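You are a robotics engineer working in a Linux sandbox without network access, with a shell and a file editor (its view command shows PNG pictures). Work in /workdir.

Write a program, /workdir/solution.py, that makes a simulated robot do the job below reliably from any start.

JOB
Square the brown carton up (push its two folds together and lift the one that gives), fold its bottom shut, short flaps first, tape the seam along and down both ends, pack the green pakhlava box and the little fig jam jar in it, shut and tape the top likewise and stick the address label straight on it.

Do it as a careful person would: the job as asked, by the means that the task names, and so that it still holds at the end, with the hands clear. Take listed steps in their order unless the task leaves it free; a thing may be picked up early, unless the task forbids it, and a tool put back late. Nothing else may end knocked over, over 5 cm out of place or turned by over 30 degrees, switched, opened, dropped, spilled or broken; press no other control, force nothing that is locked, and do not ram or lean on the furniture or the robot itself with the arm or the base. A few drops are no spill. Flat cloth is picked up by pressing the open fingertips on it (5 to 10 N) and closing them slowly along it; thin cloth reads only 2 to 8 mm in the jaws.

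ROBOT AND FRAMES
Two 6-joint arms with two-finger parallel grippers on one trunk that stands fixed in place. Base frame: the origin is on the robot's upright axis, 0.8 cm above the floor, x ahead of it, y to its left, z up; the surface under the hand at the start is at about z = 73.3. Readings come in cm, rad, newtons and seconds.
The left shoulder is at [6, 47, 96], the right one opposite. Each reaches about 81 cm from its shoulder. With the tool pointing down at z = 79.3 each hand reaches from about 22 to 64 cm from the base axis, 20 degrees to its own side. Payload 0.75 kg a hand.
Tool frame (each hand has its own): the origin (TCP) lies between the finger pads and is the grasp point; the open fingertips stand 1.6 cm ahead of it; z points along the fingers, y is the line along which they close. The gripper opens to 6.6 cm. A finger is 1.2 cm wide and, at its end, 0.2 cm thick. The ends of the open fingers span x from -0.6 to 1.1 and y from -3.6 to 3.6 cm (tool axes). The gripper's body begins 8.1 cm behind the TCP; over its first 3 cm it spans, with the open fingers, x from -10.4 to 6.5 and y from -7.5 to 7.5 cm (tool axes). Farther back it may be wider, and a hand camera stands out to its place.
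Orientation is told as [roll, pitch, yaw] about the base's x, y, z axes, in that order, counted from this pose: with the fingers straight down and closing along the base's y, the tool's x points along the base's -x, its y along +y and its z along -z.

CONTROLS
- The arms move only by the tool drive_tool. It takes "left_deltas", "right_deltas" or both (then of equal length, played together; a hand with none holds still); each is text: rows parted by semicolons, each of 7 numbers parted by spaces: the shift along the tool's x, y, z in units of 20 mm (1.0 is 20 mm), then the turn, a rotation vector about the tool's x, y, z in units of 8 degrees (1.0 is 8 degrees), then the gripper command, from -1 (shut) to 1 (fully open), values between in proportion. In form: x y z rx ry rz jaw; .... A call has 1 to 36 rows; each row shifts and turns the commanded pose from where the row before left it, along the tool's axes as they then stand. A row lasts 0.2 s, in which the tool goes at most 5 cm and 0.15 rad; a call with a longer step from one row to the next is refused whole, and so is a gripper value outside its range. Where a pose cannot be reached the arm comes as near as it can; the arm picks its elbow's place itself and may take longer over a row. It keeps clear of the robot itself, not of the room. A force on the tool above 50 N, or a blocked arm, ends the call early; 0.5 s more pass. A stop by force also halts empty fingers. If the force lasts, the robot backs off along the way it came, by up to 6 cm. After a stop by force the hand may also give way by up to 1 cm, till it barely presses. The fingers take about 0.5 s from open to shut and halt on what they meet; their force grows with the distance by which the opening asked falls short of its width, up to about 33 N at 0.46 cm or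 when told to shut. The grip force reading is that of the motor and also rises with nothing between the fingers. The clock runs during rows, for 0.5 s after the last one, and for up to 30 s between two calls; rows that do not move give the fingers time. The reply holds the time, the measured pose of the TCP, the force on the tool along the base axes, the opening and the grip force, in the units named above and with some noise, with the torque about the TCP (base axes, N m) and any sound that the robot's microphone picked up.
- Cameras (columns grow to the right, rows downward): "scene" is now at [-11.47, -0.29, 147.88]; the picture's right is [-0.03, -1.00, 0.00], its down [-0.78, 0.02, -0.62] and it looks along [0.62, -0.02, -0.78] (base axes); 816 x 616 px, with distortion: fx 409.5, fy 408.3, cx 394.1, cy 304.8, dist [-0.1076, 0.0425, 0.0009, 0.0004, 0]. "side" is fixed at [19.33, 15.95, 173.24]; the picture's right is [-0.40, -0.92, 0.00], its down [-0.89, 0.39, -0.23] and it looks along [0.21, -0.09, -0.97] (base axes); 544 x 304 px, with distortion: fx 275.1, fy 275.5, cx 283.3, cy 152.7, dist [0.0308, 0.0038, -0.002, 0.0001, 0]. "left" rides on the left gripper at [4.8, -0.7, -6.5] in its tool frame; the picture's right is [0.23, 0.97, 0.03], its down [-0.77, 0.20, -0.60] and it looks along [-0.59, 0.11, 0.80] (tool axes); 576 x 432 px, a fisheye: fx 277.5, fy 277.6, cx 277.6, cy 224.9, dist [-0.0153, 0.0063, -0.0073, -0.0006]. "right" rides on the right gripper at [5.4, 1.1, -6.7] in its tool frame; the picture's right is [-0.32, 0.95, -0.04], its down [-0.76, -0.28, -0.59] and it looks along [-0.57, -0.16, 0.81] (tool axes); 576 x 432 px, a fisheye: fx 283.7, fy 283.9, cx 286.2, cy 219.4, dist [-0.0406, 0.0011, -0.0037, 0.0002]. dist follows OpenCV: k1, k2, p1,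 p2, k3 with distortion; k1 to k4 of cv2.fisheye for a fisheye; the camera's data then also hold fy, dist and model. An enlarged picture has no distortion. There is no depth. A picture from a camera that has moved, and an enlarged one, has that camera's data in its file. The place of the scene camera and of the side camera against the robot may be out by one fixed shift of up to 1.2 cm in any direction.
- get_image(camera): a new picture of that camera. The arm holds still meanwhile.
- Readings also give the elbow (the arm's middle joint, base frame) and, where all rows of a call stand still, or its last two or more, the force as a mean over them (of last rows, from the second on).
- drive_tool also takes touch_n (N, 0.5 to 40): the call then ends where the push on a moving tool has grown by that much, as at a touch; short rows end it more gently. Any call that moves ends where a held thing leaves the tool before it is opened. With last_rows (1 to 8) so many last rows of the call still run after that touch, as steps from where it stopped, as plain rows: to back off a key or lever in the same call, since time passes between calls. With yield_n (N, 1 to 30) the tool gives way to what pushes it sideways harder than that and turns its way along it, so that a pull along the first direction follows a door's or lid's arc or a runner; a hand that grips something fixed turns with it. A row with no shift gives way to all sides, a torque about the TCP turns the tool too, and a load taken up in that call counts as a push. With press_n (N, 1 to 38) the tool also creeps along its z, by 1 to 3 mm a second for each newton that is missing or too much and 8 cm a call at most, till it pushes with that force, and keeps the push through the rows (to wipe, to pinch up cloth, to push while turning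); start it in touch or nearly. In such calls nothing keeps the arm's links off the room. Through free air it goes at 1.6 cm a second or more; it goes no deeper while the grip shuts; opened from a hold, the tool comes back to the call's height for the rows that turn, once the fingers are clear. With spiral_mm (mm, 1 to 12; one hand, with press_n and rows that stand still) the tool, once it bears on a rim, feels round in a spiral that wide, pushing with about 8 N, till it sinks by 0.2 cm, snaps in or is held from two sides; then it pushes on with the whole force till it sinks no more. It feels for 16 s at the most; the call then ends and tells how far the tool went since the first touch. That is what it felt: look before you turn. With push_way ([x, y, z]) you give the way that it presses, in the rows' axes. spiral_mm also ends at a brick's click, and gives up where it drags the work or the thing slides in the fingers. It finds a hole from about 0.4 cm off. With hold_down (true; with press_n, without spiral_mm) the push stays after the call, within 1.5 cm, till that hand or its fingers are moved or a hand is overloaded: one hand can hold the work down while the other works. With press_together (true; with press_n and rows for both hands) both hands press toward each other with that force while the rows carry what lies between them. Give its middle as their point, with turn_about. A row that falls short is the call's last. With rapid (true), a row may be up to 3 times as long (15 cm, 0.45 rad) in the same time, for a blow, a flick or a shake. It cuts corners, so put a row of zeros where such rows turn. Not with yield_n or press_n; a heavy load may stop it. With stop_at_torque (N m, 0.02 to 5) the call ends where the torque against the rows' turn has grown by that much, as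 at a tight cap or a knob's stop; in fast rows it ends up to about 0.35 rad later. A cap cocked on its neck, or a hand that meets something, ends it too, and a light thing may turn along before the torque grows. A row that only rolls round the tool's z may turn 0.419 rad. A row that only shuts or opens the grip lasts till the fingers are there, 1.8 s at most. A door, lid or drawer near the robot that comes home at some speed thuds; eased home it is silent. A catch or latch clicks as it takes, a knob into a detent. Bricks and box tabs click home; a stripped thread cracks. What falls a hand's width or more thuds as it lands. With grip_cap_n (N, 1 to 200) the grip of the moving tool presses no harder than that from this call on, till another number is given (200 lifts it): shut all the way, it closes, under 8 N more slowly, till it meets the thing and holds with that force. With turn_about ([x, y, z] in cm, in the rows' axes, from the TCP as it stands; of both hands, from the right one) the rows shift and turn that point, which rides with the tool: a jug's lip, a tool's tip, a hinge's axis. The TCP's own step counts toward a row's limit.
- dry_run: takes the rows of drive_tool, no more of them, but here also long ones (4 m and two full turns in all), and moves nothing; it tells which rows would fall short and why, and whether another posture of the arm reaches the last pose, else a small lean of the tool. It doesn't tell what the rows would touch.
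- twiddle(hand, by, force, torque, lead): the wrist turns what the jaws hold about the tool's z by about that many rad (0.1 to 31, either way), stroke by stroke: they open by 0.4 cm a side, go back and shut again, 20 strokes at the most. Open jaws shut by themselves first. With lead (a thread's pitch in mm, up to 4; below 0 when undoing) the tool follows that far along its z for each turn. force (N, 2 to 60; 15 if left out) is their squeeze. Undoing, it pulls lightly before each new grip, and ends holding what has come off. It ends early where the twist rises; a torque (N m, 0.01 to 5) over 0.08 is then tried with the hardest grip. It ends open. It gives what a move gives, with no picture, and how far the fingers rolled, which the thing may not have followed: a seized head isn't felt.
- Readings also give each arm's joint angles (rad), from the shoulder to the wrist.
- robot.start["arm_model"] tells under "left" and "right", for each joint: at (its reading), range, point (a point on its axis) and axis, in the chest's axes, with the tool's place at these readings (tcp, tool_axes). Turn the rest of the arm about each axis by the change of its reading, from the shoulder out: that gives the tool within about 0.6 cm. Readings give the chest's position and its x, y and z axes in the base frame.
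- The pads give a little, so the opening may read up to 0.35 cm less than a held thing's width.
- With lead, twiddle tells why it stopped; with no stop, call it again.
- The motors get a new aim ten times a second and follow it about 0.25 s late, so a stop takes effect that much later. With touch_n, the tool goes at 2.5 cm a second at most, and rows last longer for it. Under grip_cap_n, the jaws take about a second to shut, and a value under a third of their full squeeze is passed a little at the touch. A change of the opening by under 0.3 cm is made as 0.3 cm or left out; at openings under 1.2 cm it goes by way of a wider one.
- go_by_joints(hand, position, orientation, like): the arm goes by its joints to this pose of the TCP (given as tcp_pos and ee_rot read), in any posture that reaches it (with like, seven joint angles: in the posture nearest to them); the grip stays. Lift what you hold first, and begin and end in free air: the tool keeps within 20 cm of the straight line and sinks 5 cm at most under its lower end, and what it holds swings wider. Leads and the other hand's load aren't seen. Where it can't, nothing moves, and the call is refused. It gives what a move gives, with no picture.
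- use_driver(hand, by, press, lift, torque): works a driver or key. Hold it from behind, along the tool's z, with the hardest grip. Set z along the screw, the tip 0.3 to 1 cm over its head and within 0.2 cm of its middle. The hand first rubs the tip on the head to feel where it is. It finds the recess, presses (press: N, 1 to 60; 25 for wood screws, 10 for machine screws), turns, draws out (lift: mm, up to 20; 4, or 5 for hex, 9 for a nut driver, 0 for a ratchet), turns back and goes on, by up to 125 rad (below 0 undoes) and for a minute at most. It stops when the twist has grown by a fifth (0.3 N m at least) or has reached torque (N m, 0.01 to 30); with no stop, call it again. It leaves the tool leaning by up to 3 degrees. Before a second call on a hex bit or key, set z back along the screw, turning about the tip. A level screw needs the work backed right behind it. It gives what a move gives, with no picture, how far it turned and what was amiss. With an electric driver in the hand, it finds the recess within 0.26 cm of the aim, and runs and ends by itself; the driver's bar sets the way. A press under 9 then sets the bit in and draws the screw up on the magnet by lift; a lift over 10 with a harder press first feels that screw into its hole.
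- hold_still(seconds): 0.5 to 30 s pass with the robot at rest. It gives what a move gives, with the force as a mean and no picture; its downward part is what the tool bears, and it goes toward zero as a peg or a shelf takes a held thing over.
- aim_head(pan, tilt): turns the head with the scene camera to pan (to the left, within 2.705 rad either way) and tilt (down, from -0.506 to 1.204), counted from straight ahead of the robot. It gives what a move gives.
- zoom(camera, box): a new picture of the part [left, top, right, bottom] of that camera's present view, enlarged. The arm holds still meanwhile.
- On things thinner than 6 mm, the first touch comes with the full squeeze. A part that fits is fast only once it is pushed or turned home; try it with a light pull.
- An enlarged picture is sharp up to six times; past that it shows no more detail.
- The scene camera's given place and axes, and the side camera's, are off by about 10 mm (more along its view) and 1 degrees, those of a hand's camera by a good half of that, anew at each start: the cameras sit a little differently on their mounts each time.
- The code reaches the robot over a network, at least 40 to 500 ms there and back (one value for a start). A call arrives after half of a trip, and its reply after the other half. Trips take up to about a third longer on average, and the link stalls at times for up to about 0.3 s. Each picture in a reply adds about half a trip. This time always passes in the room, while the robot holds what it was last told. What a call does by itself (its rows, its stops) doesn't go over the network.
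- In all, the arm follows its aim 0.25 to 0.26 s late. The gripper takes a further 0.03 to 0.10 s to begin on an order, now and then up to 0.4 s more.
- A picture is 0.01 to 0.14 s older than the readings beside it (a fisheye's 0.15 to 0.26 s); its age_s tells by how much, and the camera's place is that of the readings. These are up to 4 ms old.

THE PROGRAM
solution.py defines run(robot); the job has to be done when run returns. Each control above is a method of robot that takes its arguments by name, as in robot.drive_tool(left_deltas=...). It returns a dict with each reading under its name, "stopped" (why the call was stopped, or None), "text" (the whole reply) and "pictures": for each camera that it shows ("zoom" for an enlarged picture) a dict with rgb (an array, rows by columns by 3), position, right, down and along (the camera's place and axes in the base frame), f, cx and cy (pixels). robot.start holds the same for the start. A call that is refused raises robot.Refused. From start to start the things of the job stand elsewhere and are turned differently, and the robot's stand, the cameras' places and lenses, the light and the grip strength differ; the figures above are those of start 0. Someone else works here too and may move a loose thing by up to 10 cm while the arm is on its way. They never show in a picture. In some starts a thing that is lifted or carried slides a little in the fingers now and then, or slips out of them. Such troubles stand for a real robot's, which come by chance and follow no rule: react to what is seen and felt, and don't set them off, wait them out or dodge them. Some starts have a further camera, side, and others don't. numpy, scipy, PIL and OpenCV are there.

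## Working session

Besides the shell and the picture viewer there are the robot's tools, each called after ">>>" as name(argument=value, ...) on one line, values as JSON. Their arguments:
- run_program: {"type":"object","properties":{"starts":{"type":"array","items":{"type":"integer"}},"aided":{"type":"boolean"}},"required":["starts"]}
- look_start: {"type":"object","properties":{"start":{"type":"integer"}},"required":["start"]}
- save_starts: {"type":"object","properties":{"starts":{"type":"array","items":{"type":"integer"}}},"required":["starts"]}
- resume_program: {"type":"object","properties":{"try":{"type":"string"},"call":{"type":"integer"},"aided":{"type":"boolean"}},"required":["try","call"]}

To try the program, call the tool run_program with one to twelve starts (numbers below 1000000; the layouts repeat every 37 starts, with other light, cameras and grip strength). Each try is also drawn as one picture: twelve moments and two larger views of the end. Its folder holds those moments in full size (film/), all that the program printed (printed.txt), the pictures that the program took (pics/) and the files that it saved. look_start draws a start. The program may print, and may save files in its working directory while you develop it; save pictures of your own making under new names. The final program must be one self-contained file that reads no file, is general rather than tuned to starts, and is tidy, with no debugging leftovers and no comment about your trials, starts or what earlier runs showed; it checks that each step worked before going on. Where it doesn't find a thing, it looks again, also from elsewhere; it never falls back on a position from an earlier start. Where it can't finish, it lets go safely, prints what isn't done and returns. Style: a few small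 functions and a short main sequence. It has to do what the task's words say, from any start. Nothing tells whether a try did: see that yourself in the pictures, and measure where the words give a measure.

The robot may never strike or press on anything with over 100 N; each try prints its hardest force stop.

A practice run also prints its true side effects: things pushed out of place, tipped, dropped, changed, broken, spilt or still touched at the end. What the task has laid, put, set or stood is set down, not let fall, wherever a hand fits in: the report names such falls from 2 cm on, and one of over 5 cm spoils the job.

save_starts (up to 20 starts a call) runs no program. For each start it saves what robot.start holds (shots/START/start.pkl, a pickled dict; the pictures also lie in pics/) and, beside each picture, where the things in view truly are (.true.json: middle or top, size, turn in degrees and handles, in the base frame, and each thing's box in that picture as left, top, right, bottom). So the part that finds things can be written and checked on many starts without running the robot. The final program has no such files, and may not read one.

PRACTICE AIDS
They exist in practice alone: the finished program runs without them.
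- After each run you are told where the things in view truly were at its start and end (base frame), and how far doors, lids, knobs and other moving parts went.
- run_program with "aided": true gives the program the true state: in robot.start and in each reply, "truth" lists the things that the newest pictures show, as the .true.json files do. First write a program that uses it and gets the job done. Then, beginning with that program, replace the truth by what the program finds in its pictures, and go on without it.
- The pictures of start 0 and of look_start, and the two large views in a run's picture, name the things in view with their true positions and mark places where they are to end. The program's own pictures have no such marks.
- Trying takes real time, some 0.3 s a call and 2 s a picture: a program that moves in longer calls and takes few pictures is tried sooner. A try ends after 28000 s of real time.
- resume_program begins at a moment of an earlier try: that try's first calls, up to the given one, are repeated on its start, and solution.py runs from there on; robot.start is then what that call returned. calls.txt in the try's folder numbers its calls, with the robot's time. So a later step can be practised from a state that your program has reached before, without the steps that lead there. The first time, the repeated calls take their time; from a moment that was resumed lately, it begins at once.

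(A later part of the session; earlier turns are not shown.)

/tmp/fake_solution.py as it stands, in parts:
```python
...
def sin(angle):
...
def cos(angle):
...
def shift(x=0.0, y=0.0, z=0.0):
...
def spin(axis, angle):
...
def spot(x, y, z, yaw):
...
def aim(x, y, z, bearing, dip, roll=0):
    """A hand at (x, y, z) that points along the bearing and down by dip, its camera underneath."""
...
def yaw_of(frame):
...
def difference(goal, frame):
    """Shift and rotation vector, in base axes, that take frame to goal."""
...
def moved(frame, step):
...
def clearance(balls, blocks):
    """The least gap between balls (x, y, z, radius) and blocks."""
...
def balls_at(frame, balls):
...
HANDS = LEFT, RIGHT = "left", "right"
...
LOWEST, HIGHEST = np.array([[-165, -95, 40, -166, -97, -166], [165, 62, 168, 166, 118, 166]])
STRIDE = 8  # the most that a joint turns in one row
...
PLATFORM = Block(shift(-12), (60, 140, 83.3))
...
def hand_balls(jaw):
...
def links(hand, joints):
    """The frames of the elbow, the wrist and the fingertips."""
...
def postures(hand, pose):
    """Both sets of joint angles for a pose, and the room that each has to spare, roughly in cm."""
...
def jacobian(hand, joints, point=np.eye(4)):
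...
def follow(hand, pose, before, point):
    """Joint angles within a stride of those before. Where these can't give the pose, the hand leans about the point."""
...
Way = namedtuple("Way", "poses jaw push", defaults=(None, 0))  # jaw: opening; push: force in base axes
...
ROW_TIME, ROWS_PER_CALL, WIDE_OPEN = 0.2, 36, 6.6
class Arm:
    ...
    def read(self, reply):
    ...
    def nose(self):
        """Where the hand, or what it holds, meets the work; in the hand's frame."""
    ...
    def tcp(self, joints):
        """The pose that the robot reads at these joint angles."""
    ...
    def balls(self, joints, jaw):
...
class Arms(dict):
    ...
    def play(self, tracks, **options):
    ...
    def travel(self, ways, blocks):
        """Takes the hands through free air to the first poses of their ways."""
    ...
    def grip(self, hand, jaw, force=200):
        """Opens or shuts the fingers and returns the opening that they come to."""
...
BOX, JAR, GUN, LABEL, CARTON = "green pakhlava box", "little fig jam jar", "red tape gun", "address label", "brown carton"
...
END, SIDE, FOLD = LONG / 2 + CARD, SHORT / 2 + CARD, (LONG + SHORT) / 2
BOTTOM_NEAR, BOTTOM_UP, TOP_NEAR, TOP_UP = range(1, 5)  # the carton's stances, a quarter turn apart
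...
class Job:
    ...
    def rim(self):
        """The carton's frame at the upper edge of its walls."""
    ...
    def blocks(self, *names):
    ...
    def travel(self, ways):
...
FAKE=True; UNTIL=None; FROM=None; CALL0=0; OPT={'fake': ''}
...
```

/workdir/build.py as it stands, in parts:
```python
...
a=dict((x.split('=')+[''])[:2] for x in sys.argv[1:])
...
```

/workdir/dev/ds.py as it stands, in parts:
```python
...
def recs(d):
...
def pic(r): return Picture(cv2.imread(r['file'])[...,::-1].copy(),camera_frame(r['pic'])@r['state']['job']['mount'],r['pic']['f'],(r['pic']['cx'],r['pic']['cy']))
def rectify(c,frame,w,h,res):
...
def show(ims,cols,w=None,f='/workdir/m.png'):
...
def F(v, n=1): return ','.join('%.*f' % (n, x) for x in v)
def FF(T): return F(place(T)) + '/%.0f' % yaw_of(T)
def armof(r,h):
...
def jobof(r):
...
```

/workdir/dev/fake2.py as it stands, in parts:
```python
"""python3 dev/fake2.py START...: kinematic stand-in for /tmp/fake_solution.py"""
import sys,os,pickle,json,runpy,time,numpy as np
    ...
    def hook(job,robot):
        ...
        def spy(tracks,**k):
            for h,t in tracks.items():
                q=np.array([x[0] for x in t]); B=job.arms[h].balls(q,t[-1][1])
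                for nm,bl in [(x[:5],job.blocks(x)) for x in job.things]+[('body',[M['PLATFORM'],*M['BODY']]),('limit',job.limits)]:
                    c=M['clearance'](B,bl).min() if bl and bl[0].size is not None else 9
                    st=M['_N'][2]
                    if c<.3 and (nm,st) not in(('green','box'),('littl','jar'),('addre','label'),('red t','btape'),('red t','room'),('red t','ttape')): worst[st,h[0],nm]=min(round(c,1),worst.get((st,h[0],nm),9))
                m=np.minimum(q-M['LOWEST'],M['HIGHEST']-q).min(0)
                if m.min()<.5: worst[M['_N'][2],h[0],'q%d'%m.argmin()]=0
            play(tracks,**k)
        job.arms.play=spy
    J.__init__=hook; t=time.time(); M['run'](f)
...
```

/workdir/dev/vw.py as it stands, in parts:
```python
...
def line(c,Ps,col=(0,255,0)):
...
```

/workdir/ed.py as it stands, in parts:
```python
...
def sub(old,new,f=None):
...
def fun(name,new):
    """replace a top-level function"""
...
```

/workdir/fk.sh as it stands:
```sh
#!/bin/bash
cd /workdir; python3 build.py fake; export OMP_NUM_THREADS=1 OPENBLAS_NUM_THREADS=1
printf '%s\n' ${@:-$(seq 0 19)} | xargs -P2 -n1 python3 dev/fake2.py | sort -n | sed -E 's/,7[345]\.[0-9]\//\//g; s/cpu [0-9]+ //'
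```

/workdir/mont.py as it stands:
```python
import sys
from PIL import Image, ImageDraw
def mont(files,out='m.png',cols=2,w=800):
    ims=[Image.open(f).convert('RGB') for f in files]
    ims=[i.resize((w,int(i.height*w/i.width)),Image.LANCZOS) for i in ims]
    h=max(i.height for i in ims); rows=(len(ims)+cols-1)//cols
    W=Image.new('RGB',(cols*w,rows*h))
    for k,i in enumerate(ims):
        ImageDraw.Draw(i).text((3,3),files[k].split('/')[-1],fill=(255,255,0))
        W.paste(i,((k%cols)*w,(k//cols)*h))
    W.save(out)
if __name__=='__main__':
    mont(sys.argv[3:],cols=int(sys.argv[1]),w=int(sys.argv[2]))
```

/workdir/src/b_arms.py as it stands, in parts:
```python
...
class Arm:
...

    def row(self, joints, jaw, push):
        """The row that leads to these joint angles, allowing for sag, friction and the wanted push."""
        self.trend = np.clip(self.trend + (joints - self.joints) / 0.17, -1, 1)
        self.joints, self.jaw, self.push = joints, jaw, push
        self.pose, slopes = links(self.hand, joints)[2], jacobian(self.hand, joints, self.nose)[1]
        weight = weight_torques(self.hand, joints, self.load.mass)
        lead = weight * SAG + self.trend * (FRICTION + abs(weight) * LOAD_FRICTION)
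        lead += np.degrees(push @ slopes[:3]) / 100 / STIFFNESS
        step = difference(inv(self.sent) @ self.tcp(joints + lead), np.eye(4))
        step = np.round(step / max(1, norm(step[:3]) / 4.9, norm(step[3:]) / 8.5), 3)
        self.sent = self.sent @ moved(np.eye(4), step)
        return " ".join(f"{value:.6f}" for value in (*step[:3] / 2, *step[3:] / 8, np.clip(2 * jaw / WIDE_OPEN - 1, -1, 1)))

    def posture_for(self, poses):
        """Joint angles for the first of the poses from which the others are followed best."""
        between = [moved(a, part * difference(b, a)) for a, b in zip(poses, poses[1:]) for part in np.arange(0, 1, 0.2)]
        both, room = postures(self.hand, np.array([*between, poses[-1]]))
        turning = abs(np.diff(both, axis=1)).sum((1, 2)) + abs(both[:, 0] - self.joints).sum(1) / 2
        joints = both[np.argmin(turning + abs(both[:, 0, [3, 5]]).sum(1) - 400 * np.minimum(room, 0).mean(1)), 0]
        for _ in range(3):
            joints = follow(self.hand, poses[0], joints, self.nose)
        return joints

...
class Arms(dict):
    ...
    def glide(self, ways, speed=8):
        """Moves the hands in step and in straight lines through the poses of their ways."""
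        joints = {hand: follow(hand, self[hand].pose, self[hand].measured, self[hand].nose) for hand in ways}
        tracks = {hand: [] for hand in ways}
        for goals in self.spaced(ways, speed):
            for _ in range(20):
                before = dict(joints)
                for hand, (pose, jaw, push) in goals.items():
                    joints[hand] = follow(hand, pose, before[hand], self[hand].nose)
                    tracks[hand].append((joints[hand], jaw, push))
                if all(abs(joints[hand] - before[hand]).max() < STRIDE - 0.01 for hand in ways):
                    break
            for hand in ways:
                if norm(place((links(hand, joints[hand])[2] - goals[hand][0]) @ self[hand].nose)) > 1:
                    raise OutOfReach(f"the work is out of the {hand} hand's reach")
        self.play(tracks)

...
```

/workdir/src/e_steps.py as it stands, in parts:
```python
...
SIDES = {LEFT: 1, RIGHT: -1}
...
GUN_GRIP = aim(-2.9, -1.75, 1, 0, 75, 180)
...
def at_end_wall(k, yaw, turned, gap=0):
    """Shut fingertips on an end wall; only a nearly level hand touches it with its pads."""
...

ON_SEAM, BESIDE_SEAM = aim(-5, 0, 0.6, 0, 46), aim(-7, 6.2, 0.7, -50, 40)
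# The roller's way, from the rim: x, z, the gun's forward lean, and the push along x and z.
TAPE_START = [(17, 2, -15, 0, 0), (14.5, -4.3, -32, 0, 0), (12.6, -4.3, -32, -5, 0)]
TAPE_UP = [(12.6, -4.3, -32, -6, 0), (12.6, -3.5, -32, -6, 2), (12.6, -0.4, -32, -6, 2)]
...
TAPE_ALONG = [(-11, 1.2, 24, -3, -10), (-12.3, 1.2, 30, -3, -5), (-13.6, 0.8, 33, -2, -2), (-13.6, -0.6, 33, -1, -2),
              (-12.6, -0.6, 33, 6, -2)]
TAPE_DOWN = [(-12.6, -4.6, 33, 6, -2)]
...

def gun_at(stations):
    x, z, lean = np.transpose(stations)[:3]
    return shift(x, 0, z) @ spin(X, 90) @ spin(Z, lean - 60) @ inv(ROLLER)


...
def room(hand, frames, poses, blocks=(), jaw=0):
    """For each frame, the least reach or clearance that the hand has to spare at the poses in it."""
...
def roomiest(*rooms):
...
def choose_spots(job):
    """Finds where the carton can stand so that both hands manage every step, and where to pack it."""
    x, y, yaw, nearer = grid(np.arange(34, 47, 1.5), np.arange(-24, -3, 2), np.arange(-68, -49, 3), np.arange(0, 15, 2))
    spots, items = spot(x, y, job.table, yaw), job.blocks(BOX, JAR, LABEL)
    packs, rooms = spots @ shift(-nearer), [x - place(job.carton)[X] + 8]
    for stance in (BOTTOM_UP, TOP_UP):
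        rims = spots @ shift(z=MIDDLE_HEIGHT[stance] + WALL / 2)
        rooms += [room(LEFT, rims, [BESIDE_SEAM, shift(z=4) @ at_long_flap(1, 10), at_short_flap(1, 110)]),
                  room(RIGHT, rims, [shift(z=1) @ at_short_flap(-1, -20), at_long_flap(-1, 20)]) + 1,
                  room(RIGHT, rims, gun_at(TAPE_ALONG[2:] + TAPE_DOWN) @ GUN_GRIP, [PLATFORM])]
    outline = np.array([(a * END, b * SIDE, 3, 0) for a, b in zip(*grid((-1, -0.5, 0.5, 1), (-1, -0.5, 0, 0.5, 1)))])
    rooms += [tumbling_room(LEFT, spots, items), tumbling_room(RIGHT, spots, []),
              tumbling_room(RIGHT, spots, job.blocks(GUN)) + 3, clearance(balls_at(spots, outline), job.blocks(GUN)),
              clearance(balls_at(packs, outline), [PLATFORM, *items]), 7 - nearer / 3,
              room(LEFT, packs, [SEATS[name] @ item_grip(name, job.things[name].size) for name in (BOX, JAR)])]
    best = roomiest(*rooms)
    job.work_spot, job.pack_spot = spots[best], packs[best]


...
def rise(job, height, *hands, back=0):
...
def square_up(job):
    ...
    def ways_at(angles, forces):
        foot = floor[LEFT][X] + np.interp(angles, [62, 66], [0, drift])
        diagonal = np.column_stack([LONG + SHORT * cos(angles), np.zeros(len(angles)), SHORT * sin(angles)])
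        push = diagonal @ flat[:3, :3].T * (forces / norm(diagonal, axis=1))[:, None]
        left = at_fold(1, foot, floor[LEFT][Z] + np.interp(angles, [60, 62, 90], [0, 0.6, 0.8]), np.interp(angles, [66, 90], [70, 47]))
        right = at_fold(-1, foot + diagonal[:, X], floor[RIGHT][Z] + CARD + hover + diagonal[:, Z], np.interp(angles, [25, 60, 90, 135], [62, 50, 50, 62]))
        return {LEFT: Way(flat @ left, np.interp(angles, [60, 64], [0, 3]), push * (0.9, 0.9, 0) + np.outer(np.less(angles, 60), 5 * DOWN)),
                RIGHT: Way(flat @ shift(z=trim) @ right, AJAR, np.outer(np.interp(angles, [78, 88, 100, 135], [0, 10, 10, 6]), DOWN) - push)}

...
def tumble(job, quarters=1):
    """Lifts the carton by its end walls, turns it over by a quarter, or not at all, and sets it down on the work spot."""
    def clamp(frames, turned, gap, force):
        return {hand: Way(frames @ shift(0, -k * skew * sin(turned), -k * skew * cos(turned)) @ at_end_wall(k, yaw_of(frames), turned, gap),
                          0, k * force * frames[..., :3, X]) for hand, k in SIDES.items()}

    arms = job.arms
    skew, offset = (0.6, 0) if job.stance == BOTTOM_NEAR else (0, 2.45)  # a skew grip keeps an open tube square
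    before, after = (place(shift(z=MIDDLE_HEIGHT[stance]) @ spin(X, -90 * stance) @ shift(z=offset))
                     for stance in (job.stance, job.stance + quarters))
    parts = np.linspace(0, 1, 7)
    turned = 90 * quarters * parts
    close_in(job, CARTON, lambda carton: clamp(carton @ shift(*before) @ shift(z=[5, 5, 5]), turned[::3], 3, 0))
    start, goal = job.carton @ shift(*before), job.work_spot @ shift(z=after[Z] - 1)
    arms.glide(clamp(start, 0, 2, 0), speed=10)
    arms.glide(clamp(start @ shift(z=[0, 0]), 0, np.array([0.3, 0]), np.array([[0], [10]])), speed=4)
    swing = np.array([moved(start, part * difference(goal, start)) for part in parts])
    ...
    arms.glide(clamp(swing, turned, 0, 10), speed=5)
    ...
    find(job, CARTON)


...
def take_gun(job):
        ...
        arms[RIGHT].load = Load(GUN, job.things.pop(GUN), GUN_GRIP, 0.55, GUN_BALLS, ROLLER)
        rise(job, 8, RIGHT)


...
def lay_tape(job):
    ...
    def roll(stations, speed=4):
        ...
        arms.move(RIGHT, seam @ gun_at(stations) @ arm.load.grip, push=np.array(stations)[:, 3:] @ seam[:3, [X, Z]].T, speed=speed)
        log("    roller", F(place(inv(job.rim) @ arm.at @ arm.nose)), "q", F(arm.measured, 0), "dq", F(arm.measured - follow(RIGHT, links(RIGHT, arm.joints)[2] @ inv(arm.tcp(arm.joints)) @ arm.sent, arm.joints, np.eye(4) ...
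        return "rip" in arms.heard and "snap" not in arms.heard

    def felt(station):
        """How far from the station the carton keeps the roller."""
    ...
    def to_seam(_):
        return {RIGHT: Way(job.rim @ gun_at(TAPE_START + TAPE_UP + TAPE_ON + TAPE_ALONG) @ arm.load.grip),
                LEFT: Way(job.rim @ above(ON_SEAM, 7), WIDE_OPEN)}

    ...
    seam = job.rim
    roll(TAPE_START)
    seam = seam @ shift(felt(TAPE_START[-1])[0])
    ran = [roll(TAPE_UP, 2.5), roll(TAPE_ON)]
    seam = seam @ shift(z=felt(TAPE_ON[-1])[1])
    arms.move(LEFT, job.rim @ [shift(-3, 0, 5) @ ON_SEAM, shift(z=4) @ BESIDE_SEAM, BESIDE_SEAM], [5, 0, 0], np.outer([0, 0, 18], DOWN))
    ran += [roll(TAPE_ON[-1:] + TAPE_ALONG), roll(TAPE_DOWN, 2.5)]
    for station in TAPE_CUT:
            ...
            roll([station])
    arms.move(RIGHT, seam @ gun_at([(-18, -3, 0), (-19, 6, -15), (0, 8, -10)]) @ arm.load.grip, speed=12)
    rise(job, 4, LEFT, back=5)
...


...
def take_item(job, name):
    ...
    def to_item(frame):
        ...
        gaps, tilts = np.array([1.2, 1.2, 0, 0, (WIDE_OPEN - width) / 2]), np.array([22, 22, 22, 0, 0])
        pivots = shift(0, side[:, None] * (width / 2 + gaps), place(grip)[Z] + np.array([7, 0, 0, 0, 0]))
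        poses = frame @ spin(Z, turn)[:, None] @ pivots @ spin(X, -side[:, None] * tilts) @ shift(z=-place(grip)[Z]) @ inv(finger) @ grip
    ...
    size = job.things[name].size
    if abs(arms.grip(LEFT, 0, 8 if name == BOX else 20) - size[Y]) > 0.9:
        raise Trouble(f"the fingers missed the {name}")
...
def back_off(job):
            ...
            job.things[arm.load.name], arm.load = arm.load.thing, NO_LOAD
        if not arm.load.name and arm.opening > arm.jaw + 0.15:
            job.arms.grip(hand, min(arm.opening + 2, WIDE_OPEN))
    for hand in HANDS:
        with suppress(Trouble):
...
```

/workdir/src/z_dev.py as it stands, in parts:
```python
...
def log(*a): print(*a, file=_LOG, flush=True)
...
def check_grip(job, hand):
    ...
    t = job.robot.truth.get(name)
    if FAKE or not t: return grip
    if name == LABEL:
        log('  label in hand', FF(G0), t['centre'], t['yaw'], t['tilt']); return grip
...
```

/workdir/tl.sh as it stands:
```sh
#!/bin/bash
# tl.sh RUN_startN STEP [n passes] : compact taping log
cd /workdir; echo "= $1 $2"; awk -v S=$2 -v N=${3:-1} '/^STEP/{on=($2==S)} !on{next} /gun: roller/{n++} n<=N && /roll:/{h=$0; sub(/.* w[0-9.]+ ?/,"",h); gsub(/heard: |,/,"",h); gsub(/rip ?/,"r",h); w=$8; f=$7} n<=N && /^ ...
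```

```bash
cd /workdir; ls runs/073*/w*.jpg; cat > /tmp/a.py <<'E'
exec(open('/workdir/dev/ds.py').read())
ims=[]
for s,step in (('073_start13','btape'),('073_start14','btape'),('073_start11','ttape'),('073_start13','ttape')):
    R=[r for r in recs(s) if r['step']==step]; k=[i for i,r in enumerate(R) if r['kind'].startswith('held')][0]
    r=[r for r in R[k:] if r['kind']==CARTON][0]; j=jobof(r)
    im=rectify(pic(r),j.rim@shift(-END,0,-4)@spin(Z,-90)@spin(X,90),18,14,15).astype(float)
    m=np.median(im[60:180,30:240],axis=(0,1)); im=np.uint8(np.clip((im/m-1)*400+128,0,255))
    for z in range(0,11): cv2.line(im,(0,int((3+z)*15)),(12 if z%5 else 30,int((3+z)*15)),(255,0,0),1)
    ims.append(im)
for f in sorted(glob.glob('/workdir/runs/073*/w*.jpg'))[:4]: ims.append(cv2.resize(cv2.imread(f)[...,::-1],(270,210),interpolation=cv2.INTER_AREA))
show(ims,4)
r=[r for r in recs('073_start16') if r['kind']=='leaflet'][0]; show([pic(r).rgb],1,f='/workdir/m2.png')
E
python3 /tmp/a.py; W=120 ./lg.sh 073_start19 btape t2 | sed -n 8,24p
```

```text
runs/073_start11/w173r.jpg
runs/073_start13/w161r.jpg
runs/073_start13/w332r.jpg
runs/073_start14/w143r.jpg
runs/073_start14/w155r.jpg
runs/073_start14/w169r.jpg
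runs/073_start19/w168r.jpg
runs/073_start7/w174r.jpg
  . 144 travel:379 l e=-0.0,-0.1,0.0 r0 F=-4,8,-1 w6.6 r e=0.0,0.1,-0.1 r1 F=-7,-4,-4 w2.2
  gun: roller off 1.3,0.5,0.7 grip -2.5,-2.7,1.5
  . 147 travel:379 l e=-0.0,-0.1,0.0 r0 F=-5,7,-1 w6.6 r e=-0.0,0.0,-0.3 r1 F=9,5,-3 w2.2
  . 148 lay_tape:917 l e=-0.6,0.6,-0.5 r3 F=-1,0,24 w6.4
  . 149 roll:901 r e=-0.0,0.0,-0.3 r1 F=12,-1,-7 w2.2 heard: rip
    roller 12.3,-0.1,-4.6 q 28,2,123,-21,-20,23 dq -2.2,1.9,0.3,-1.1,0.9,-3.1
  . 150 roll:901 r e=-1.1,2.2,1.3 r7 F=1,1,-6 w2.2 heard: rip, rip
    roller 8.0,0.7,1.3 q 32,-3,118,-28,-14,36 dq -0.1,1.6,1.2,0.4,0.4,-0.2
  . 151 roll:901 r e=2.2,-1.7,0.8 r8 F=1,-20,11 w2.2 heard: rip, rip, rip, rip
    roller 1.3,1.0,1.3 q 65,8,103,84,-39,-94 dq -4.3,-1.0,0.2,-1.3,-1.3,0.8
  . 152 lay_tape:923 l e=-0.1,0.4,-0.5 r1 F=1,-0,19 w0.0 heard: rip
  . 153 roll:901 r e=3.1,-1.7,-0.1 r5 F=2,18,-5 w2.3 heard: rip, rip, rip
    roller -9.5,0.7,0.2 q 86,48,57,92,-68,-142 dq -0.1,2.0,1.4,0.6,-0.0,-0.2
  . 154 roll:901 r e=2.5,-1.1,1.5 r11 F=-1,0,10 w2.3 heard: rip
    roller -9.0,1.1,-0.1 q 86,51,59,88,-68,-144 dq 0.5,-0.6,0.7,-1.6,-0.4,-8.4
  . 155 roll:901 r e=2.4,-1.5,2.2 r12 F=0,14,6 w2.3 heard: rip
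    roller -7.7,1.0,0.1 q 83,37,73,90,-61,-128 dq 0.6,1.0,0.4,-1.1,-0.5,-7.9
```

View /workdir/m.png

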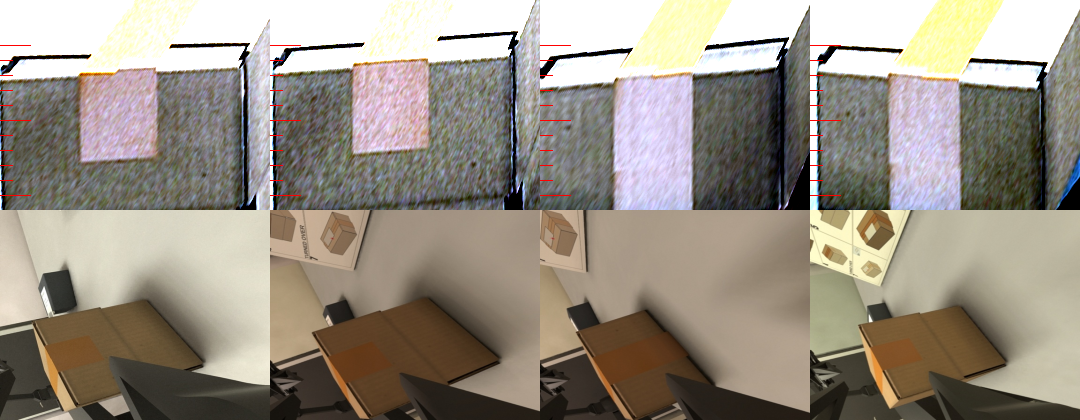

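View /workdir/m2.png

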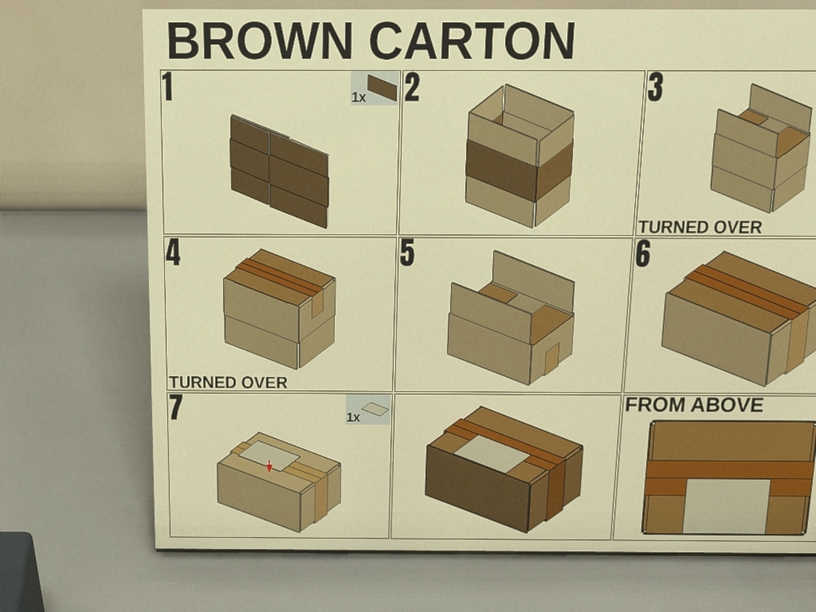

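```bash
cd /workdir && W=125 ./lg.sh 073_start13 box jar | head -12; W=110 ./lg.sh 073_start4 square t1 | tail -11; grep -h "out of reach," runs/073_start{10,14}/log.txt | sed 's/out of reach, approached as far as the arm can: row [0-9]* //' | cut -c1-230 | head -5; W=150 ./lg.sh 073_start16 btape t2 | sed -n 17,20p;  grep -c "out of reach," runs/073*/log.txt | tr '\n' ' '
```

```text
STEP box 196 t=409
  197 green pakhlava box 45.2,28.7/-8 0
  rooms to_item 2 8.1,5.7,5.8,5.4,5.4,3.5
  . 198 travel:379 l e=-0.2,0.1,-0.0 r0 F=-8,1,0 w6.6
  199 green pakhlava box 45.2,28.7/-8 0
  . 200 take_item:982 l e=0.7,0.3,0.9 r1 F=4,-1,5 w6.6
  . 201 grip:408 l e=0.3,0.0,0.7 r1 F=-0,1,2 w0.0
RETRY the fingers missed the green pakhlava box
  . 202 rise:717 l e=0.1,0.2,-0.1 r0 F=-1,1,-5 w0.0
  . 203 rise:717 r e=-0.1,-0.1,-0.2 r0 F=1,1,-5 w0.0
  204 green pakhlava box 46.0,35.1/-8 0
  rooms to_item 2 9.1,7.7,7.0,5.6,5.8,3.8
  . 59 open_to:748 l e=0.3,-0.1,0.1 r1 F=-1,10,-1 w0.0 r e=-0.2,0.1,0.4 r1 F=2,-14,-1 w3.6
   th 25 F 15 zl 0.06 zr 0.36 chord 35.97 35.4,-0.5,6.6
  . 60 open_to:748 l e=-0.0,0.2,-0.4 r1 F=8,-6,-10 w3.1 r e=0.0,-0.2,-0.0 r1 F=10,-2,7 w3.4
   th 89 F 3 zl 0.40 zr -0.05 chord 26.90 22.6,-0.0,14.5
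  . 61 square_up:770 l e=0.2,0.0,0.1 r0 F=8,-7,-3 w3.1
  . 62 square_up:771 r e=-0.2,-0.1,-0.7 r1 F=-9,-6,2 w3.5 heard: thud
  . 63 square_up:772
  . 64 square_up:773 r e=-0.0,-0.0,0.2 r0 F=6,2,-1 w3.5
  . 65 rise:717 r e=-0.1,-0.1,0.0 r0 F=-0,0,-5 w3.5
  66 CARTON 43.9,-7.6/-77 d -7.1,-0.9/0 wl=34
FAILED square RuntimeError('collapsed') [('attempt', 1055), ('square_up', 775), ('find', 1140)]
  . 141 lay_tape:923 l e=0.0,0.0,0.0 r0 F=16,-22,-16 w5.0 left hand (row 4: the arm would meet the other arm; short by 1.1 cm and 0.017 rad)
  . 142 grip:408 l e=0.0,0.0,0.0 r0 F=16,-24,-15 w6.5 left hand (row 1: the arm would meet the other arm; short by 1.4 cm and 0.035 rad)
  . 148 tumble:792 l e=0.0,0.0,0.0 r0 F=-2,7,10 w0.0 r e=0.0,0.0,0.0 r0 F=-1,-2,3 w0.0 left hand (row 3: the arm would meet the robot's body; short by 1.6 cm and 0.0 rad)
  . 162 tumble:792 l e=0.0,0.0,0.0 r0 F=-2,5,8 w0.0 r e=0.0,0.0,0.0 r0 F=0,-1,3 w0.0 left hand (row 3: the arm would meet the robot's body; short by 1.7 cm and 0.0 rad)
  . 176 tumble:792 l e=0.0,0.0,0.0 r0 F=-2,6,7 w0.0 r e=0.0,0.0,0.0 r0 F=1,-1,2 w0.0 left hand (row 3: the arm would meet the robot's body; short by 1.8 cm and 0.0 rad)
    roller 1.1,0.8,1.0 q 68,10,96,96,-44,-109 dq -4.0,-0.9,0.4,-0.5,-0.6,-0.4
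  . 146 lay_tape:923 l e=-0.1,0.2,-0.4 r1 F=2,-1,20 w0.0
  . 147 roll:901 r e=0.0,0.0,0.0 r0 F=0,0,-3 w2.2 heard: rip, rip, rip, rip, rip stopped in row 35 (right hand): the force on the tool passed its limi
RETRY stopped in row 35 (right hand): the force on the tool passed its limit at 50 N (the readings are from after the stop); the commanded pose is now
runs/073_start10/log.txt:2 runs/073_start11/log.txt:1 runs/073_start13/log.txt:1 runs/073_start14/log.txt:3 runs/073_start16/log.txt:1 runs/073_start19/log.txt:1 runs/073_start4/log.txt:0 runs/073_start7/log.txt:0 
```

```bash
cd /workdir && cat > /tmp/a.py <<'E'
exec(open('/workdir/dev/ds.py').read())
for d in sorted(glob.glob('/workdir/runs/07[23]*')+glob.glob('/workdir/runs/06[79]*')):
    last={}; out=[]
    try: R=recs(d)
    except Exception as e: print(d,e); continue
    for r in R:
        for n in (BOX,JAR,LABEL,GUN):
            t=r['truth'].get(n)
            if not t: continue
            if n in last and abs(t['centre'][2]-last[n][1][2])<.3 and norm(np.subtract(t['centre'],last[n][1]))>1.5 and t['centre'][2]<83 and (t['centre'][1]>5 or n==GUN): out.append('%s %s %d-%d %s dyaw%d'%(n[:5],r['step'],last[n][0],r['n'],F(np.subtract(t['centre'],last[n][1])[:2]),t['yaw']-last[n][2]))
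            last[n]=(r['n'],t['centre'],t['yaw'])
    print(d[14:],'; '.join(out))
E
python3 /tmp/a.py; grep -h "out of reach," runs/073_start{11,13,16,19}/log.txt | cut -c1-30;  W=125 ./lg.sh 072_start19 box jar | sed -n 4,8p; cat runs/073_start13/printed.txt | head; python3 mont.py 2 400 runs/073_start13/v199.jpg runs/073_start13/v204.jpg
```

```text
067_start0 red t square 42-50 -0.4,-11.2 dyaw1
067_start6 red t square 42-50 0.2,-5.2 dyaw-1
067_start9 red t square 42-50 -0.2,-6.0 dyaw-1
069_start0 red t square 42-50 -0.3,-11.3 dyaw1
069_start6 red t room 42-46 0.6,-2.6 dyaw-2
069_start9 red t square 42-50 -0.3,-5.9 dyaw-1
072_start1 red t square 42-50 -0.3,-4.3 dyaw1
072_start10 red t square 42-50 0.4,-5.7 dyaw0
072_start11 red t square 42-50 -0.1,-13.0 dyaw1
072_start13 red t square 42-50 0.2,-3.3 dyaw-1; littl t1 68-74 5.6,0.4 dyaw-1
072_start14 
072_start16 red t square 80-88 -0.4,-13.8 dyaw1
072_start19 red t square 42-50 0.2,-10.9 dyaw-1; green box 215-222 2.6,8.6 dyaw-1
072_start4 red t square 42-50 0.1,-2.8 dyaw2
073_start10 red t square 43-51 0.3,-5.9 dyaw0
073_start11 red t square 43-51 -0.1,-13.0 dyaw1
073_start13 red t square 43-51 1.6,-3.4 dyaw-1
073_start14 
073_start16 red t square 48-56 0.2,-14.4 dyaw-1
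073_start19 red t square 53-61 -0.8,-10.2 dyaw3
073_start4 red t square 43-51 0.5,-3.0 dyaw2
073_start7 red t square 43-51 1.5,-3.4 dyaw-4
  . 174 travel:379 l e=0.0,0.0
  . 113 travel:379 l e=0.0,0.0
  . 34 travel:379 l e=0.0,0.0,
  . 238 travel:379 l e=0.0,0.0
  . 214 travel:358 l e=0.1,-0.2,0.3 r0 F=0,-0,2 w6.6
  215 green pakhlava box 32.8,35.6/-9 0
  . 216 take_item:935 l e=-0.2,0.1,0.1 r0 F=-1,0,1 w6.6
  . 217 grip:374 l e=-0.2,0.2,0.1 r0 F=-2,1,0 w0.0
RETRY the fingers missed the green pakhlava box
```

View /workdir/m.png

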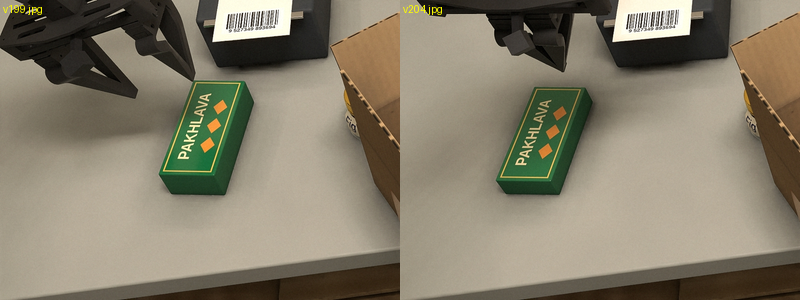

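```bash
cd /workdir && cat > drift.py <<'E'
import sys,glob,re,collections
D=collections.defaultdict(list)
for d in sorted(sum((glob.glob(f'/workdir/runs/{r}*') for r in sys.argv[1:]),[])):
    acc={}
    for l in open(d+'/log.txt'):
        if l.startswith('STEP'): s=l.split()[1]
        m=re.search(r'CARTON \S+ d ([-\d.]+),([-\d.]+),\S+/([-\d]+)',l)
        if m: acc[s]=[a+float(b) for a,b in zip(acc.get(s,[0,0,0]),m.groups())]
    for s,v in acc.items(): D[s].append(v)
import numpy as np
for s,v in D.items():
    v=np.array(v); print('%-7s n=%2d'%(s,len(v)),'  '.join('%s %.1f [%.1f %.1f]'%(n,np.median(c),c.min(),c.max()) for n,c in zip('xyt',v.T)))
E
python3 drift.py 072 073
```

```text
square  n=16 x -0.1 [-7.1 0.4]  y -0.1 [-0.9 0.6]  t 1.0 [-1.0 3.0]
t1      n=15 x -0.2 [-0.6 0.3]  y 0.3 [-1.3 0.8]  t 1.0 [-2.0 3.0]
bshort  n=15 x -0.1 [-0.5 0.6]  y 0.0 [-0.2 0.2]  t 0.0 [-3.0 2.0]
bfar    n=15 x 0.0 [0.0 0.9]  y 0.0 [-2.3 0.0]  t 0.0 [0.0 0.0]
bnear   n=15 x 0.2 [-0.1 0.8]  y 0.5 [-0.6 0.9]  t 1.0 [-6.0 2.0]
blong   n=15 x -0.1 [-0.3 0.2]  y 0.2 [-1.8 1.2]  t 0.0 [-3.0 2.0]
btape   n=15 x -0.9 [-2.7 0.5]  y 0.3 [-0.7 2.1]  t 0.0 [-6.0 12.0]
t2      n=10 x -0.1 [-0.4 0.3]  y 0.4 [-1.3 0.8]  t 0.0 [-2.0 2.0]
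t3      n= 9 x -0.1 [-0.6 0.3]  y 0.4 [-1.1 0.8]  t 0.0 [-1.0 2.0]
slide   n= 9 x 0.0 [0.0 0.0]  y 0.0 [0.0 0.0]  t 0.0 [0.0 0.0]
spread  n= 9 x 0.5 [-0.1 1.3]  y -0.1 [-0.3 0.3]  t 0.0 [-1.0 2.0]
box     n= 9 x -0.1 [-2.1 0.2]  y 0.2 [-0.7 0.7]  t -2.0 [-4.0 11.0]
jar     n= 7 x 0.0 [0.0 0.4]  y 0.0 [-0.2 0.0]  t 0.0 [0.0 0.0]
back    n= 7 x 0.0 [0.0 0.0]  y 0.0 [0.0 0.0]  t 0.0 [0.0 0.0]
tshort  n= 7 x -0.3 [-1.1 0.1]  y -0.5 [-0.7 0.1]  t 2.0 [-2.0 5.0]
tfar    n= 7 x 0.0 [0.0 0.0]  y 0.0 [0.0 0.0]  t 0.0 [0.0 0.0]
tnear   n= 7 x 0.2 [0.0 0.4]  y -0.1 [-0.6 0.4]  t 0.0 [0.0 1.0]
tlong   n= 7 x -0.1 [-0.3 0.1]  y 0.0 [-0.5 1.0]  t 0.0 [-3.0 1.0]
ttape   n= 7 x -0.4 [-2.2 2.9]  y 0.4 [-0.1 2.7]  t 2.0 [-1.0 8.0]
label   n= 1 x 0.0 [0.0 0.0]  y 0.0 [0.0 0.0]  t 0.0 [0.0 0.0]
```

```bash
cd /workdir && cat > /tmp/a.py <<'E'
exec(open('/workdir/dev/ds.py').read())
C=spot(34.6,-13,74.9,-52)
for az in (17,22):
  for dip in (11,15):
    for roll in (45,30,0,-45):
        P=C@shift(z=10.4)@aim(-(END+2),0,0,-az,dip,roll); B=balls_at(P,hand_balls(0)); c=clearance(B[:,None],[PLATFORM]); i=c.argmin()
        print(az,dip,roll,'%.1f'%c[i],F(hand_balls(0)[i],0),F(B[i],0),end=' | ')
    print()
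r=[r for r in recs('073_start16') if r['kind'].startswith('held')][0]; r2=[r for r in recs('073_start16') if r['step']=='btape'][-1]
j=jobof(r); g=armof(r2,RIGHT).load.grip; print(FF(j.carton),FF(j.work_spot))
print(postures(RIGHT,j.rim@gun_at(TAPE_ALONG+TAPE_DOWN)@g)[1].max(0), postures(RIGHT,j.rim@gun_at(TAPE_ALONG+TAPE_DOWN)@g)[0][0][:,2])
for s in ('073_start7','073_start19'):
    print([l.strip()[:60] for l in open('/workdir/runs/%s/log.txt'%s) if 'limit at 50' in l and l.startswith('  .')])
E
python3 /tmp/a.py; grep -h -A1 "roll:" runs/073_start{7,11,13,14,19}/log.txt | grep -B1 "roller -1[23]" | grep -v "^--" | awk '/roll:/{f=$7} /roller/{split($4,q,","); printf "%s:%s ", q[3], f}'
```

```text
17 11 45 -0.9 -1,-6,-10,1 18,5,84,1 | 17 11 30 -0.9 1,-6,-10,1 18,6,84,1 | 17 11 0 2.0 1,-6,-10,1 17,5,87,1 | 17 11 -45 0.4 5,0,-10,1 19,6,84,1 | 
17 15 45 -0.6 1,-6,-10,1 19,6,83,1 | 17 15 30 -0.2 1,-6,-10,1 18,6,84,1 | 17 15 0 2.7 1,-6,-10,1 17,5,87,1 | 17 15 -45 0.7 5,0,-10,1 19,6,84,1 | 
22 11 45 -0.7 -1,-6,-10,1 18,6,84,1 | 22 11 30 -0.6 1,-6,-10,1 19,6,84,1 | 22 11 0 2.0 1,-6,-10,1 18,5,87,1 | 22 11 -45 1.1 5,0,-10,1 20,6,84,1 | 
22 15 45 -0.1 -1,-6,-10,1 18,6,84,1 | 22 15 30 -0.1 1,-6,-10,1 19,6,84,1 | 22 15 0 2.7 1,-6,-10,1 18,5,87,1 | 22 15 -45 1.3 5,0,-10,1 20,6,84,1 | 
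39.6,-5.4,75.0/-54 38.5,-6.0,75.0/-53
[3.46 1.66 0.33 0.57 1.38 1.9 ] [58.31 48.92 40.13 41.91 47.25 50.27]
['. 335 lay_tape:928 r e=0.0,0.0,0.0 r0 F=-1,-6,-3 w2.2 stoppe']
['. 318 lay_tape:928 r e=0.0,0.0,0.0 r0 F=-0,-8,-3 w2.3 stoppe', '. 339 lay_tape:928 r e=0.0,0.0,0.0 r0 F=-1,-12,0 w2.2 stoppe']
66:F=-4,22,-4 66:F=-6,17,14 79:F=-6,17,10 84:F=-6,18,11 89:F=-5,16,14 58:F=-2,27,-8 60:F=-4,9,2 73:F=-2,22,-9 65:F=-3,22,-5 63:F=-6,4,14 79:F=-5,18,8 85:F=-2,19,10 91:F=-4,16,13 66:F=-3,22,-6 64:F=-5,3,12 79:F=-6,18,7 85:F=-5,18,10 90:F=-6,16,12 69:F=-4,22,-6 67:F=-6,3,12 82:F=-6,17,6 87:F=-5,16,9 92:F=-5,18,12 47:F=-2,29,-10 50:F=-3,5,1 69:F=-2,21,-5 63:F=-3,21,-9 62:F=-4,-7,0 59:F=-4,23,-8 59:F=-5,-10,1 66:F=-3,24,-7 68:F=-4,8,2 80:F=-3,18,-9 79:F=-2,20,-9 79:F=-4,-5,2 72:F=-3,20,-10 72:F=-5,-6,2 86:F=-5,18,-8 38:F=-4,12,-2 39:F=-3,-8,-2 50:F=-3,24,-3 
```

```bash
cd /workdir && cat > /tmp/e.py <<'E'
from ed import *
fun("follow","")
sub('''    def row(self, joints, jaw, push):''','''    def follow(self, pose, before):
        """Joint angles within a stride of those before. Where these can't give the pose, the hand leans about its nose."""
        lowest = LOWEST + np.array([0, 0, 20, 0, 0, 0]) * self.load.mass  # a loaded arm should not stretch
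        weights, joints = np.array([1, 1, 1, 0.07, 0.07, 0.07]), np.clip(before, lowest, HIGHEST)
        bounds = np.clip([joints - STRIDE, joints + STRIDE], lowest, HIGHEST)
        for _ in range(3):
            now, slopes = jacobian(self.hand, joints, self.nose)
            terms = np.vstack([slopes * weights[:, None], 0.003 * np.eye(6)])
            wanted = np.concatenate([difference(pose @ self.nose, now) * weights, 0.003 * (before - joints)])
            joints = joints + lsq_linear(terms, wanted, bounds - joints, "bvls").x
        return joints

    def row(self, joints, jaw, push):''')
sub("joints = follow(self.hand, poses[0], joints, self.nose)","joints = self.follow(poses[0], joints)")
sub("follow(hand, self[hand].pose, self[hand].measured, self[hand].nose)","self[hand].follow(self[hand].pose, self[hand].measured)")
sub("follow(hand, pose, before[hand], self[hand].nose)","self[hand].follow(pose, before[hand])")
sub("follow(RIGHT, links(RIGHT, arm.joints)[2] @ inv(arm.tcp(arm.joints)) @ arm.sent, arm.joints, np.eye(4))","arm.follow(links(RIGHT, arm.joints)[2] @ inv(arm.tcp(arm.joints)) @ arm.sent, arm.joints)")
s=open('src/e_steps.py').read(); i=s.index("TAPE_START = "); j=s.index('def gun_at')
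s=s[:i]+'''TAPE_UP = [(17, 2, -15, 0, 0), (14.5, -4.1, -32, 0, 0), (12.6, -4.1, -32, -4, 0), (12.6, -1.2, -32, -3.5, 0)]
TAPE_ON = [(12.6, -0.2, -32, -3.5, 0), (12, 1, -30, -3, -1), (10.5, 1.3, -24, -2, -8), (4, 1.3, -15, -2, -8)]
TAPE_ALONG = [(3, 1.3, -13, -2, -8), (-9.5, 1.3, 24, -2, -8), (-11, 0.3, 30, -2, -5), (-14.2, -0.3, 33, -1, -3),
              (-14, -1.7, 33, 0, 0), (-12.6, -1.7, 33, 4, -1)]
TAPE_DOWN = [(-12.6, -3.9, 33, 4, -1)]
TAPE_CUT = [(-12.6, -3.8, 14, 5, 0), (-12.6, -3.8, 6, 6, 0), (-12.6, -3.8, -2, 7, 0), (-22, -2, -15, 0, 0), (-25, 0, -28, 0, 0)]


'''+s[j:]
open('src/e_steps.py','w').write(s)
sub("TAPE_START + TAPE_UP","TAPE_UP")
sub('''    roll(TAPE_START)
    seam = seam @ shift(felt(TAPE_START[-1])[0])
    ran = [roll(TAPE_UP, 2.5), roll(TAPE_ON)]
''','''    ran = [roll(TAPE_UP, 3)]
    seam = seam @ shift(felt(TAPE_UP[-1])[0])
    ran += [roll(TAPE_ON)]
''')
sub("roll(TAPE_ON[-1:] + TAPE_ALONG), roll(TAPE_DOWN, 2.5)","roll(TAPE_ALONG), roll(TAPE_DOWN, 1.5)")
sub("[(-18, -3, 0), (-19, 6, -15), (0, 8, -10)]) @ arm.load.grip, speed=12)","[(-15.5, -3, 0), (-15.5, 6, -20), (0, 8, -10)]) @ arm.load.grip, speed=6)")
sub("aim(-5, 0, 0.6, 0, 46), aim(-7","aim(-7, 0, 0.6, 0, 44), aim(-7")
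sub('''        rise(job, 8, RIGHT)
''','''        job.travel({RIGHT: Way(moved(arms[RIGHT].pose, [0, 0, 19, 0, -55, 0]))})  # held flat, it would droop in the fingers
''')
# tumble: roll chosen by room
sub('''        return {hand: Way(frames @ shift(0, -k * skew * sin(turned), -k * skew * cos(turned)) @ at_end_wall(k, yaw_of(frames), turned, gap),
                          0, k * force * frames[..., :3, X]) for hand, k in SIDES.items()}
''','''        return {hand: Way(frames @ shift(0, -k * skew * sin(turned), -k * skew * cos(turned))
                          @ at_end_wall(k, yaw_of(frames), turned + rolled[hand], gap), 0, k * force * frames[..., :3, X])
                for hand, k in SIDES.items()}

    def best_roll(hand):
        rolls, ends = np.arange(0, 46, 15), np.array([job.carton @ shift(*before), goal])
        poses = ends @ at_end_wall(SIDES[hand], yaw_of(ends), rolls[:, None] + turned[[0, -1]], 2.5)
        return rolls[roomiest(room(hand, shift()[None], poses, [PLATFORM, *job.blocks(*job.things)]), 3 - rolls / 30)]
''')
sub('''    turned = 90 * quarters * parts
''','''    turned, goal = 90 * quarters * parts, job.work_spot @ shift(z=after[Z] - 1)
    rolled = {hand: best_roll(hand) for hand in HANDS}
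''')
sub("    start, goal = job.carton @ shift(*before), job.work_spot @ shift(z=after[Z] - 1)\n","    start = job.carton @ shift(*before)\n")
sub('''                  room(RIGHT, rims, gun_at(TAPE_ALONG[2:] + TAPE_DOWN) @ GUN_GRIP, [PLATFORM])]''','''                  room(RIGHT, rims, gun_at(TAPE_ALONG[3:]) @ GUN_GRIP) - 3, room(RIGHT, rims, gun_at(TAPE_DOWN) @ GUN_GRIP, [PLATFORM])]''')
sub("[0, 10, 10, 6]","[0, 16, 16, 6]")
sub("np.array([7, 0, 0, 0, 0])","np.array([3.7, 0, 0, 0, 0])")
sub("8 if name == BOX else 20","6 if name == BOX else 20")
sub("{8:5.5,","{6:5.5,","dev/fake2.py")
sub('''        if not arm.load.name and arm.opening > arm.jaw + 0.15:
            job.arms.grip(hand, min(arm.opening + 2, WIDE_OPEN))''','''        if not arm.load.name and arm.opening > arm.jaw + 0.15:
            with suppress(Trouble):
                job.arms.grip(hand, min(arm.opening + 2, WIDE_OPEN))''')
sub('''            play(tracks,**k)
''','''            L=max(map(len,tracks.values())); S=[a.balls(np.array([x[0] for x in M['padded'](tracks.get(h,[(a.joints,)]),L)]),a.jaw) for h,a in job.arms.items()]
            g=M['gap_between'](*S).min()
            if g<1: worst[M['_N'][2],'both','gap']=min(round(g,1),worst.get((M['_N'][2],'both','gap'),9))
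            play(tracks,**k)
''',"dev/fake2.py")
sub("    if FAKE or not t: return grip\n","    if FAKE and name == GUN and job.stance == TOP_UP: arm.load = arm.load._replace(grip=aim(-2.9, -1.75, 1, 0, 48, 180))\n    if FAKE or not t: return grip\n")
E
PYTHONPATH=. python3 /tmp/e.py && sed -i 's/; s\/cpu \[0-9\]+ \/\//; s\/cpu [0-9]+ \/\/; s\/ (survey.r.q4|(room|.tape).r.q5)=0\/\/g; s\/ pack [^ ]+\/\//' fk.sh && ./fk.sh
```

```text
0 work 40.0,-12.0/-56 | DONE 324 t=702 label.both.gap=-3.5
1 work 40.0,-18.0/-56 | DONE 318 t=674 t1.l.littl=0.1 t1.r.q4=0 back.l.body=-0.1 label.both.gap=-3.4
2 work 40.0,-10.0/-53 | DONE 324 t=712 bshort.r.q2=0 blong.r.q2=0 label.both.gap=-3.5
3 work 40.0,-12.0/-56 | DONE 320 t=690 label.both.gap=-3.5
4 work 40.0,-12.0/-56 | DONE 314 t=681 jar.l.addre=0.1 label.both.gap=-3.5
5 work 40.0,-12.0/-56 | DONE 319 t=678 label.both.gap=-3.5
6 work 43.0,-12.0/-59 | DONE 314 t=681 label.both.gap=-3.4
7 work 40.0,-12.0/-56 | DONE 318 t=685 label.both.gap=-3.4
8 work 40.0,-10.0/-53 | DONE 318 t=685 bshort.r.q2=0 blong.r.q2=0 label.both.gap=-3.5
9 work 40.0,-12.0/-56 | DONE 317 t=678 btape.r.q3=0 ttape.r.q3=0 label.both.gap=-3.5
10 work 40.0,-12.0/-56 | DONE 322 t=699 box.l.littl=0 label.both.gap=-3.5
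11 work 40.0,-12.0/-56 | DONE 317 t=661 square.l.q1=0 box.l.littl=0.2 label.both.gap=-3.5
12 work 40.0,-12.0/-56 | DONE 317 t=678 btape.r.q3=0 jar.l.q3=0 ttape.r.q3=0 label.both.gap=-3.5
13 work 41.5,-12.0/-56 | DONE 309 t=636 square.l.q1=0 label.both.gap=-3.4
14 work 40.0,-12.0/-56 | DONE 308 t=655 label.both.gap=-3.4
15 work 41.5,-12.0/-56 | DONE 318 t=687 label.both.gap=-3.4
16 work 37.0,-12.0/-53 | DONE 319 t=680 square.l.q1=0 label.both.gap=-3.5
17 work 40.0,-12.0/-56 | DONE 318 t=672 label.both.gap=-3.5
18 work 40.0,-12.0/-56 | DONE 314 t=674 label.both.gap=-3.5
19 work 38.5,-10.0/-53 | DONE 317 t=679 btape.r.q3=0 jar.l.q3=0 back.l.body=0.1 tshort.l.q3=0 ttape.r.q3=0 label.both.gap=-3.5
```

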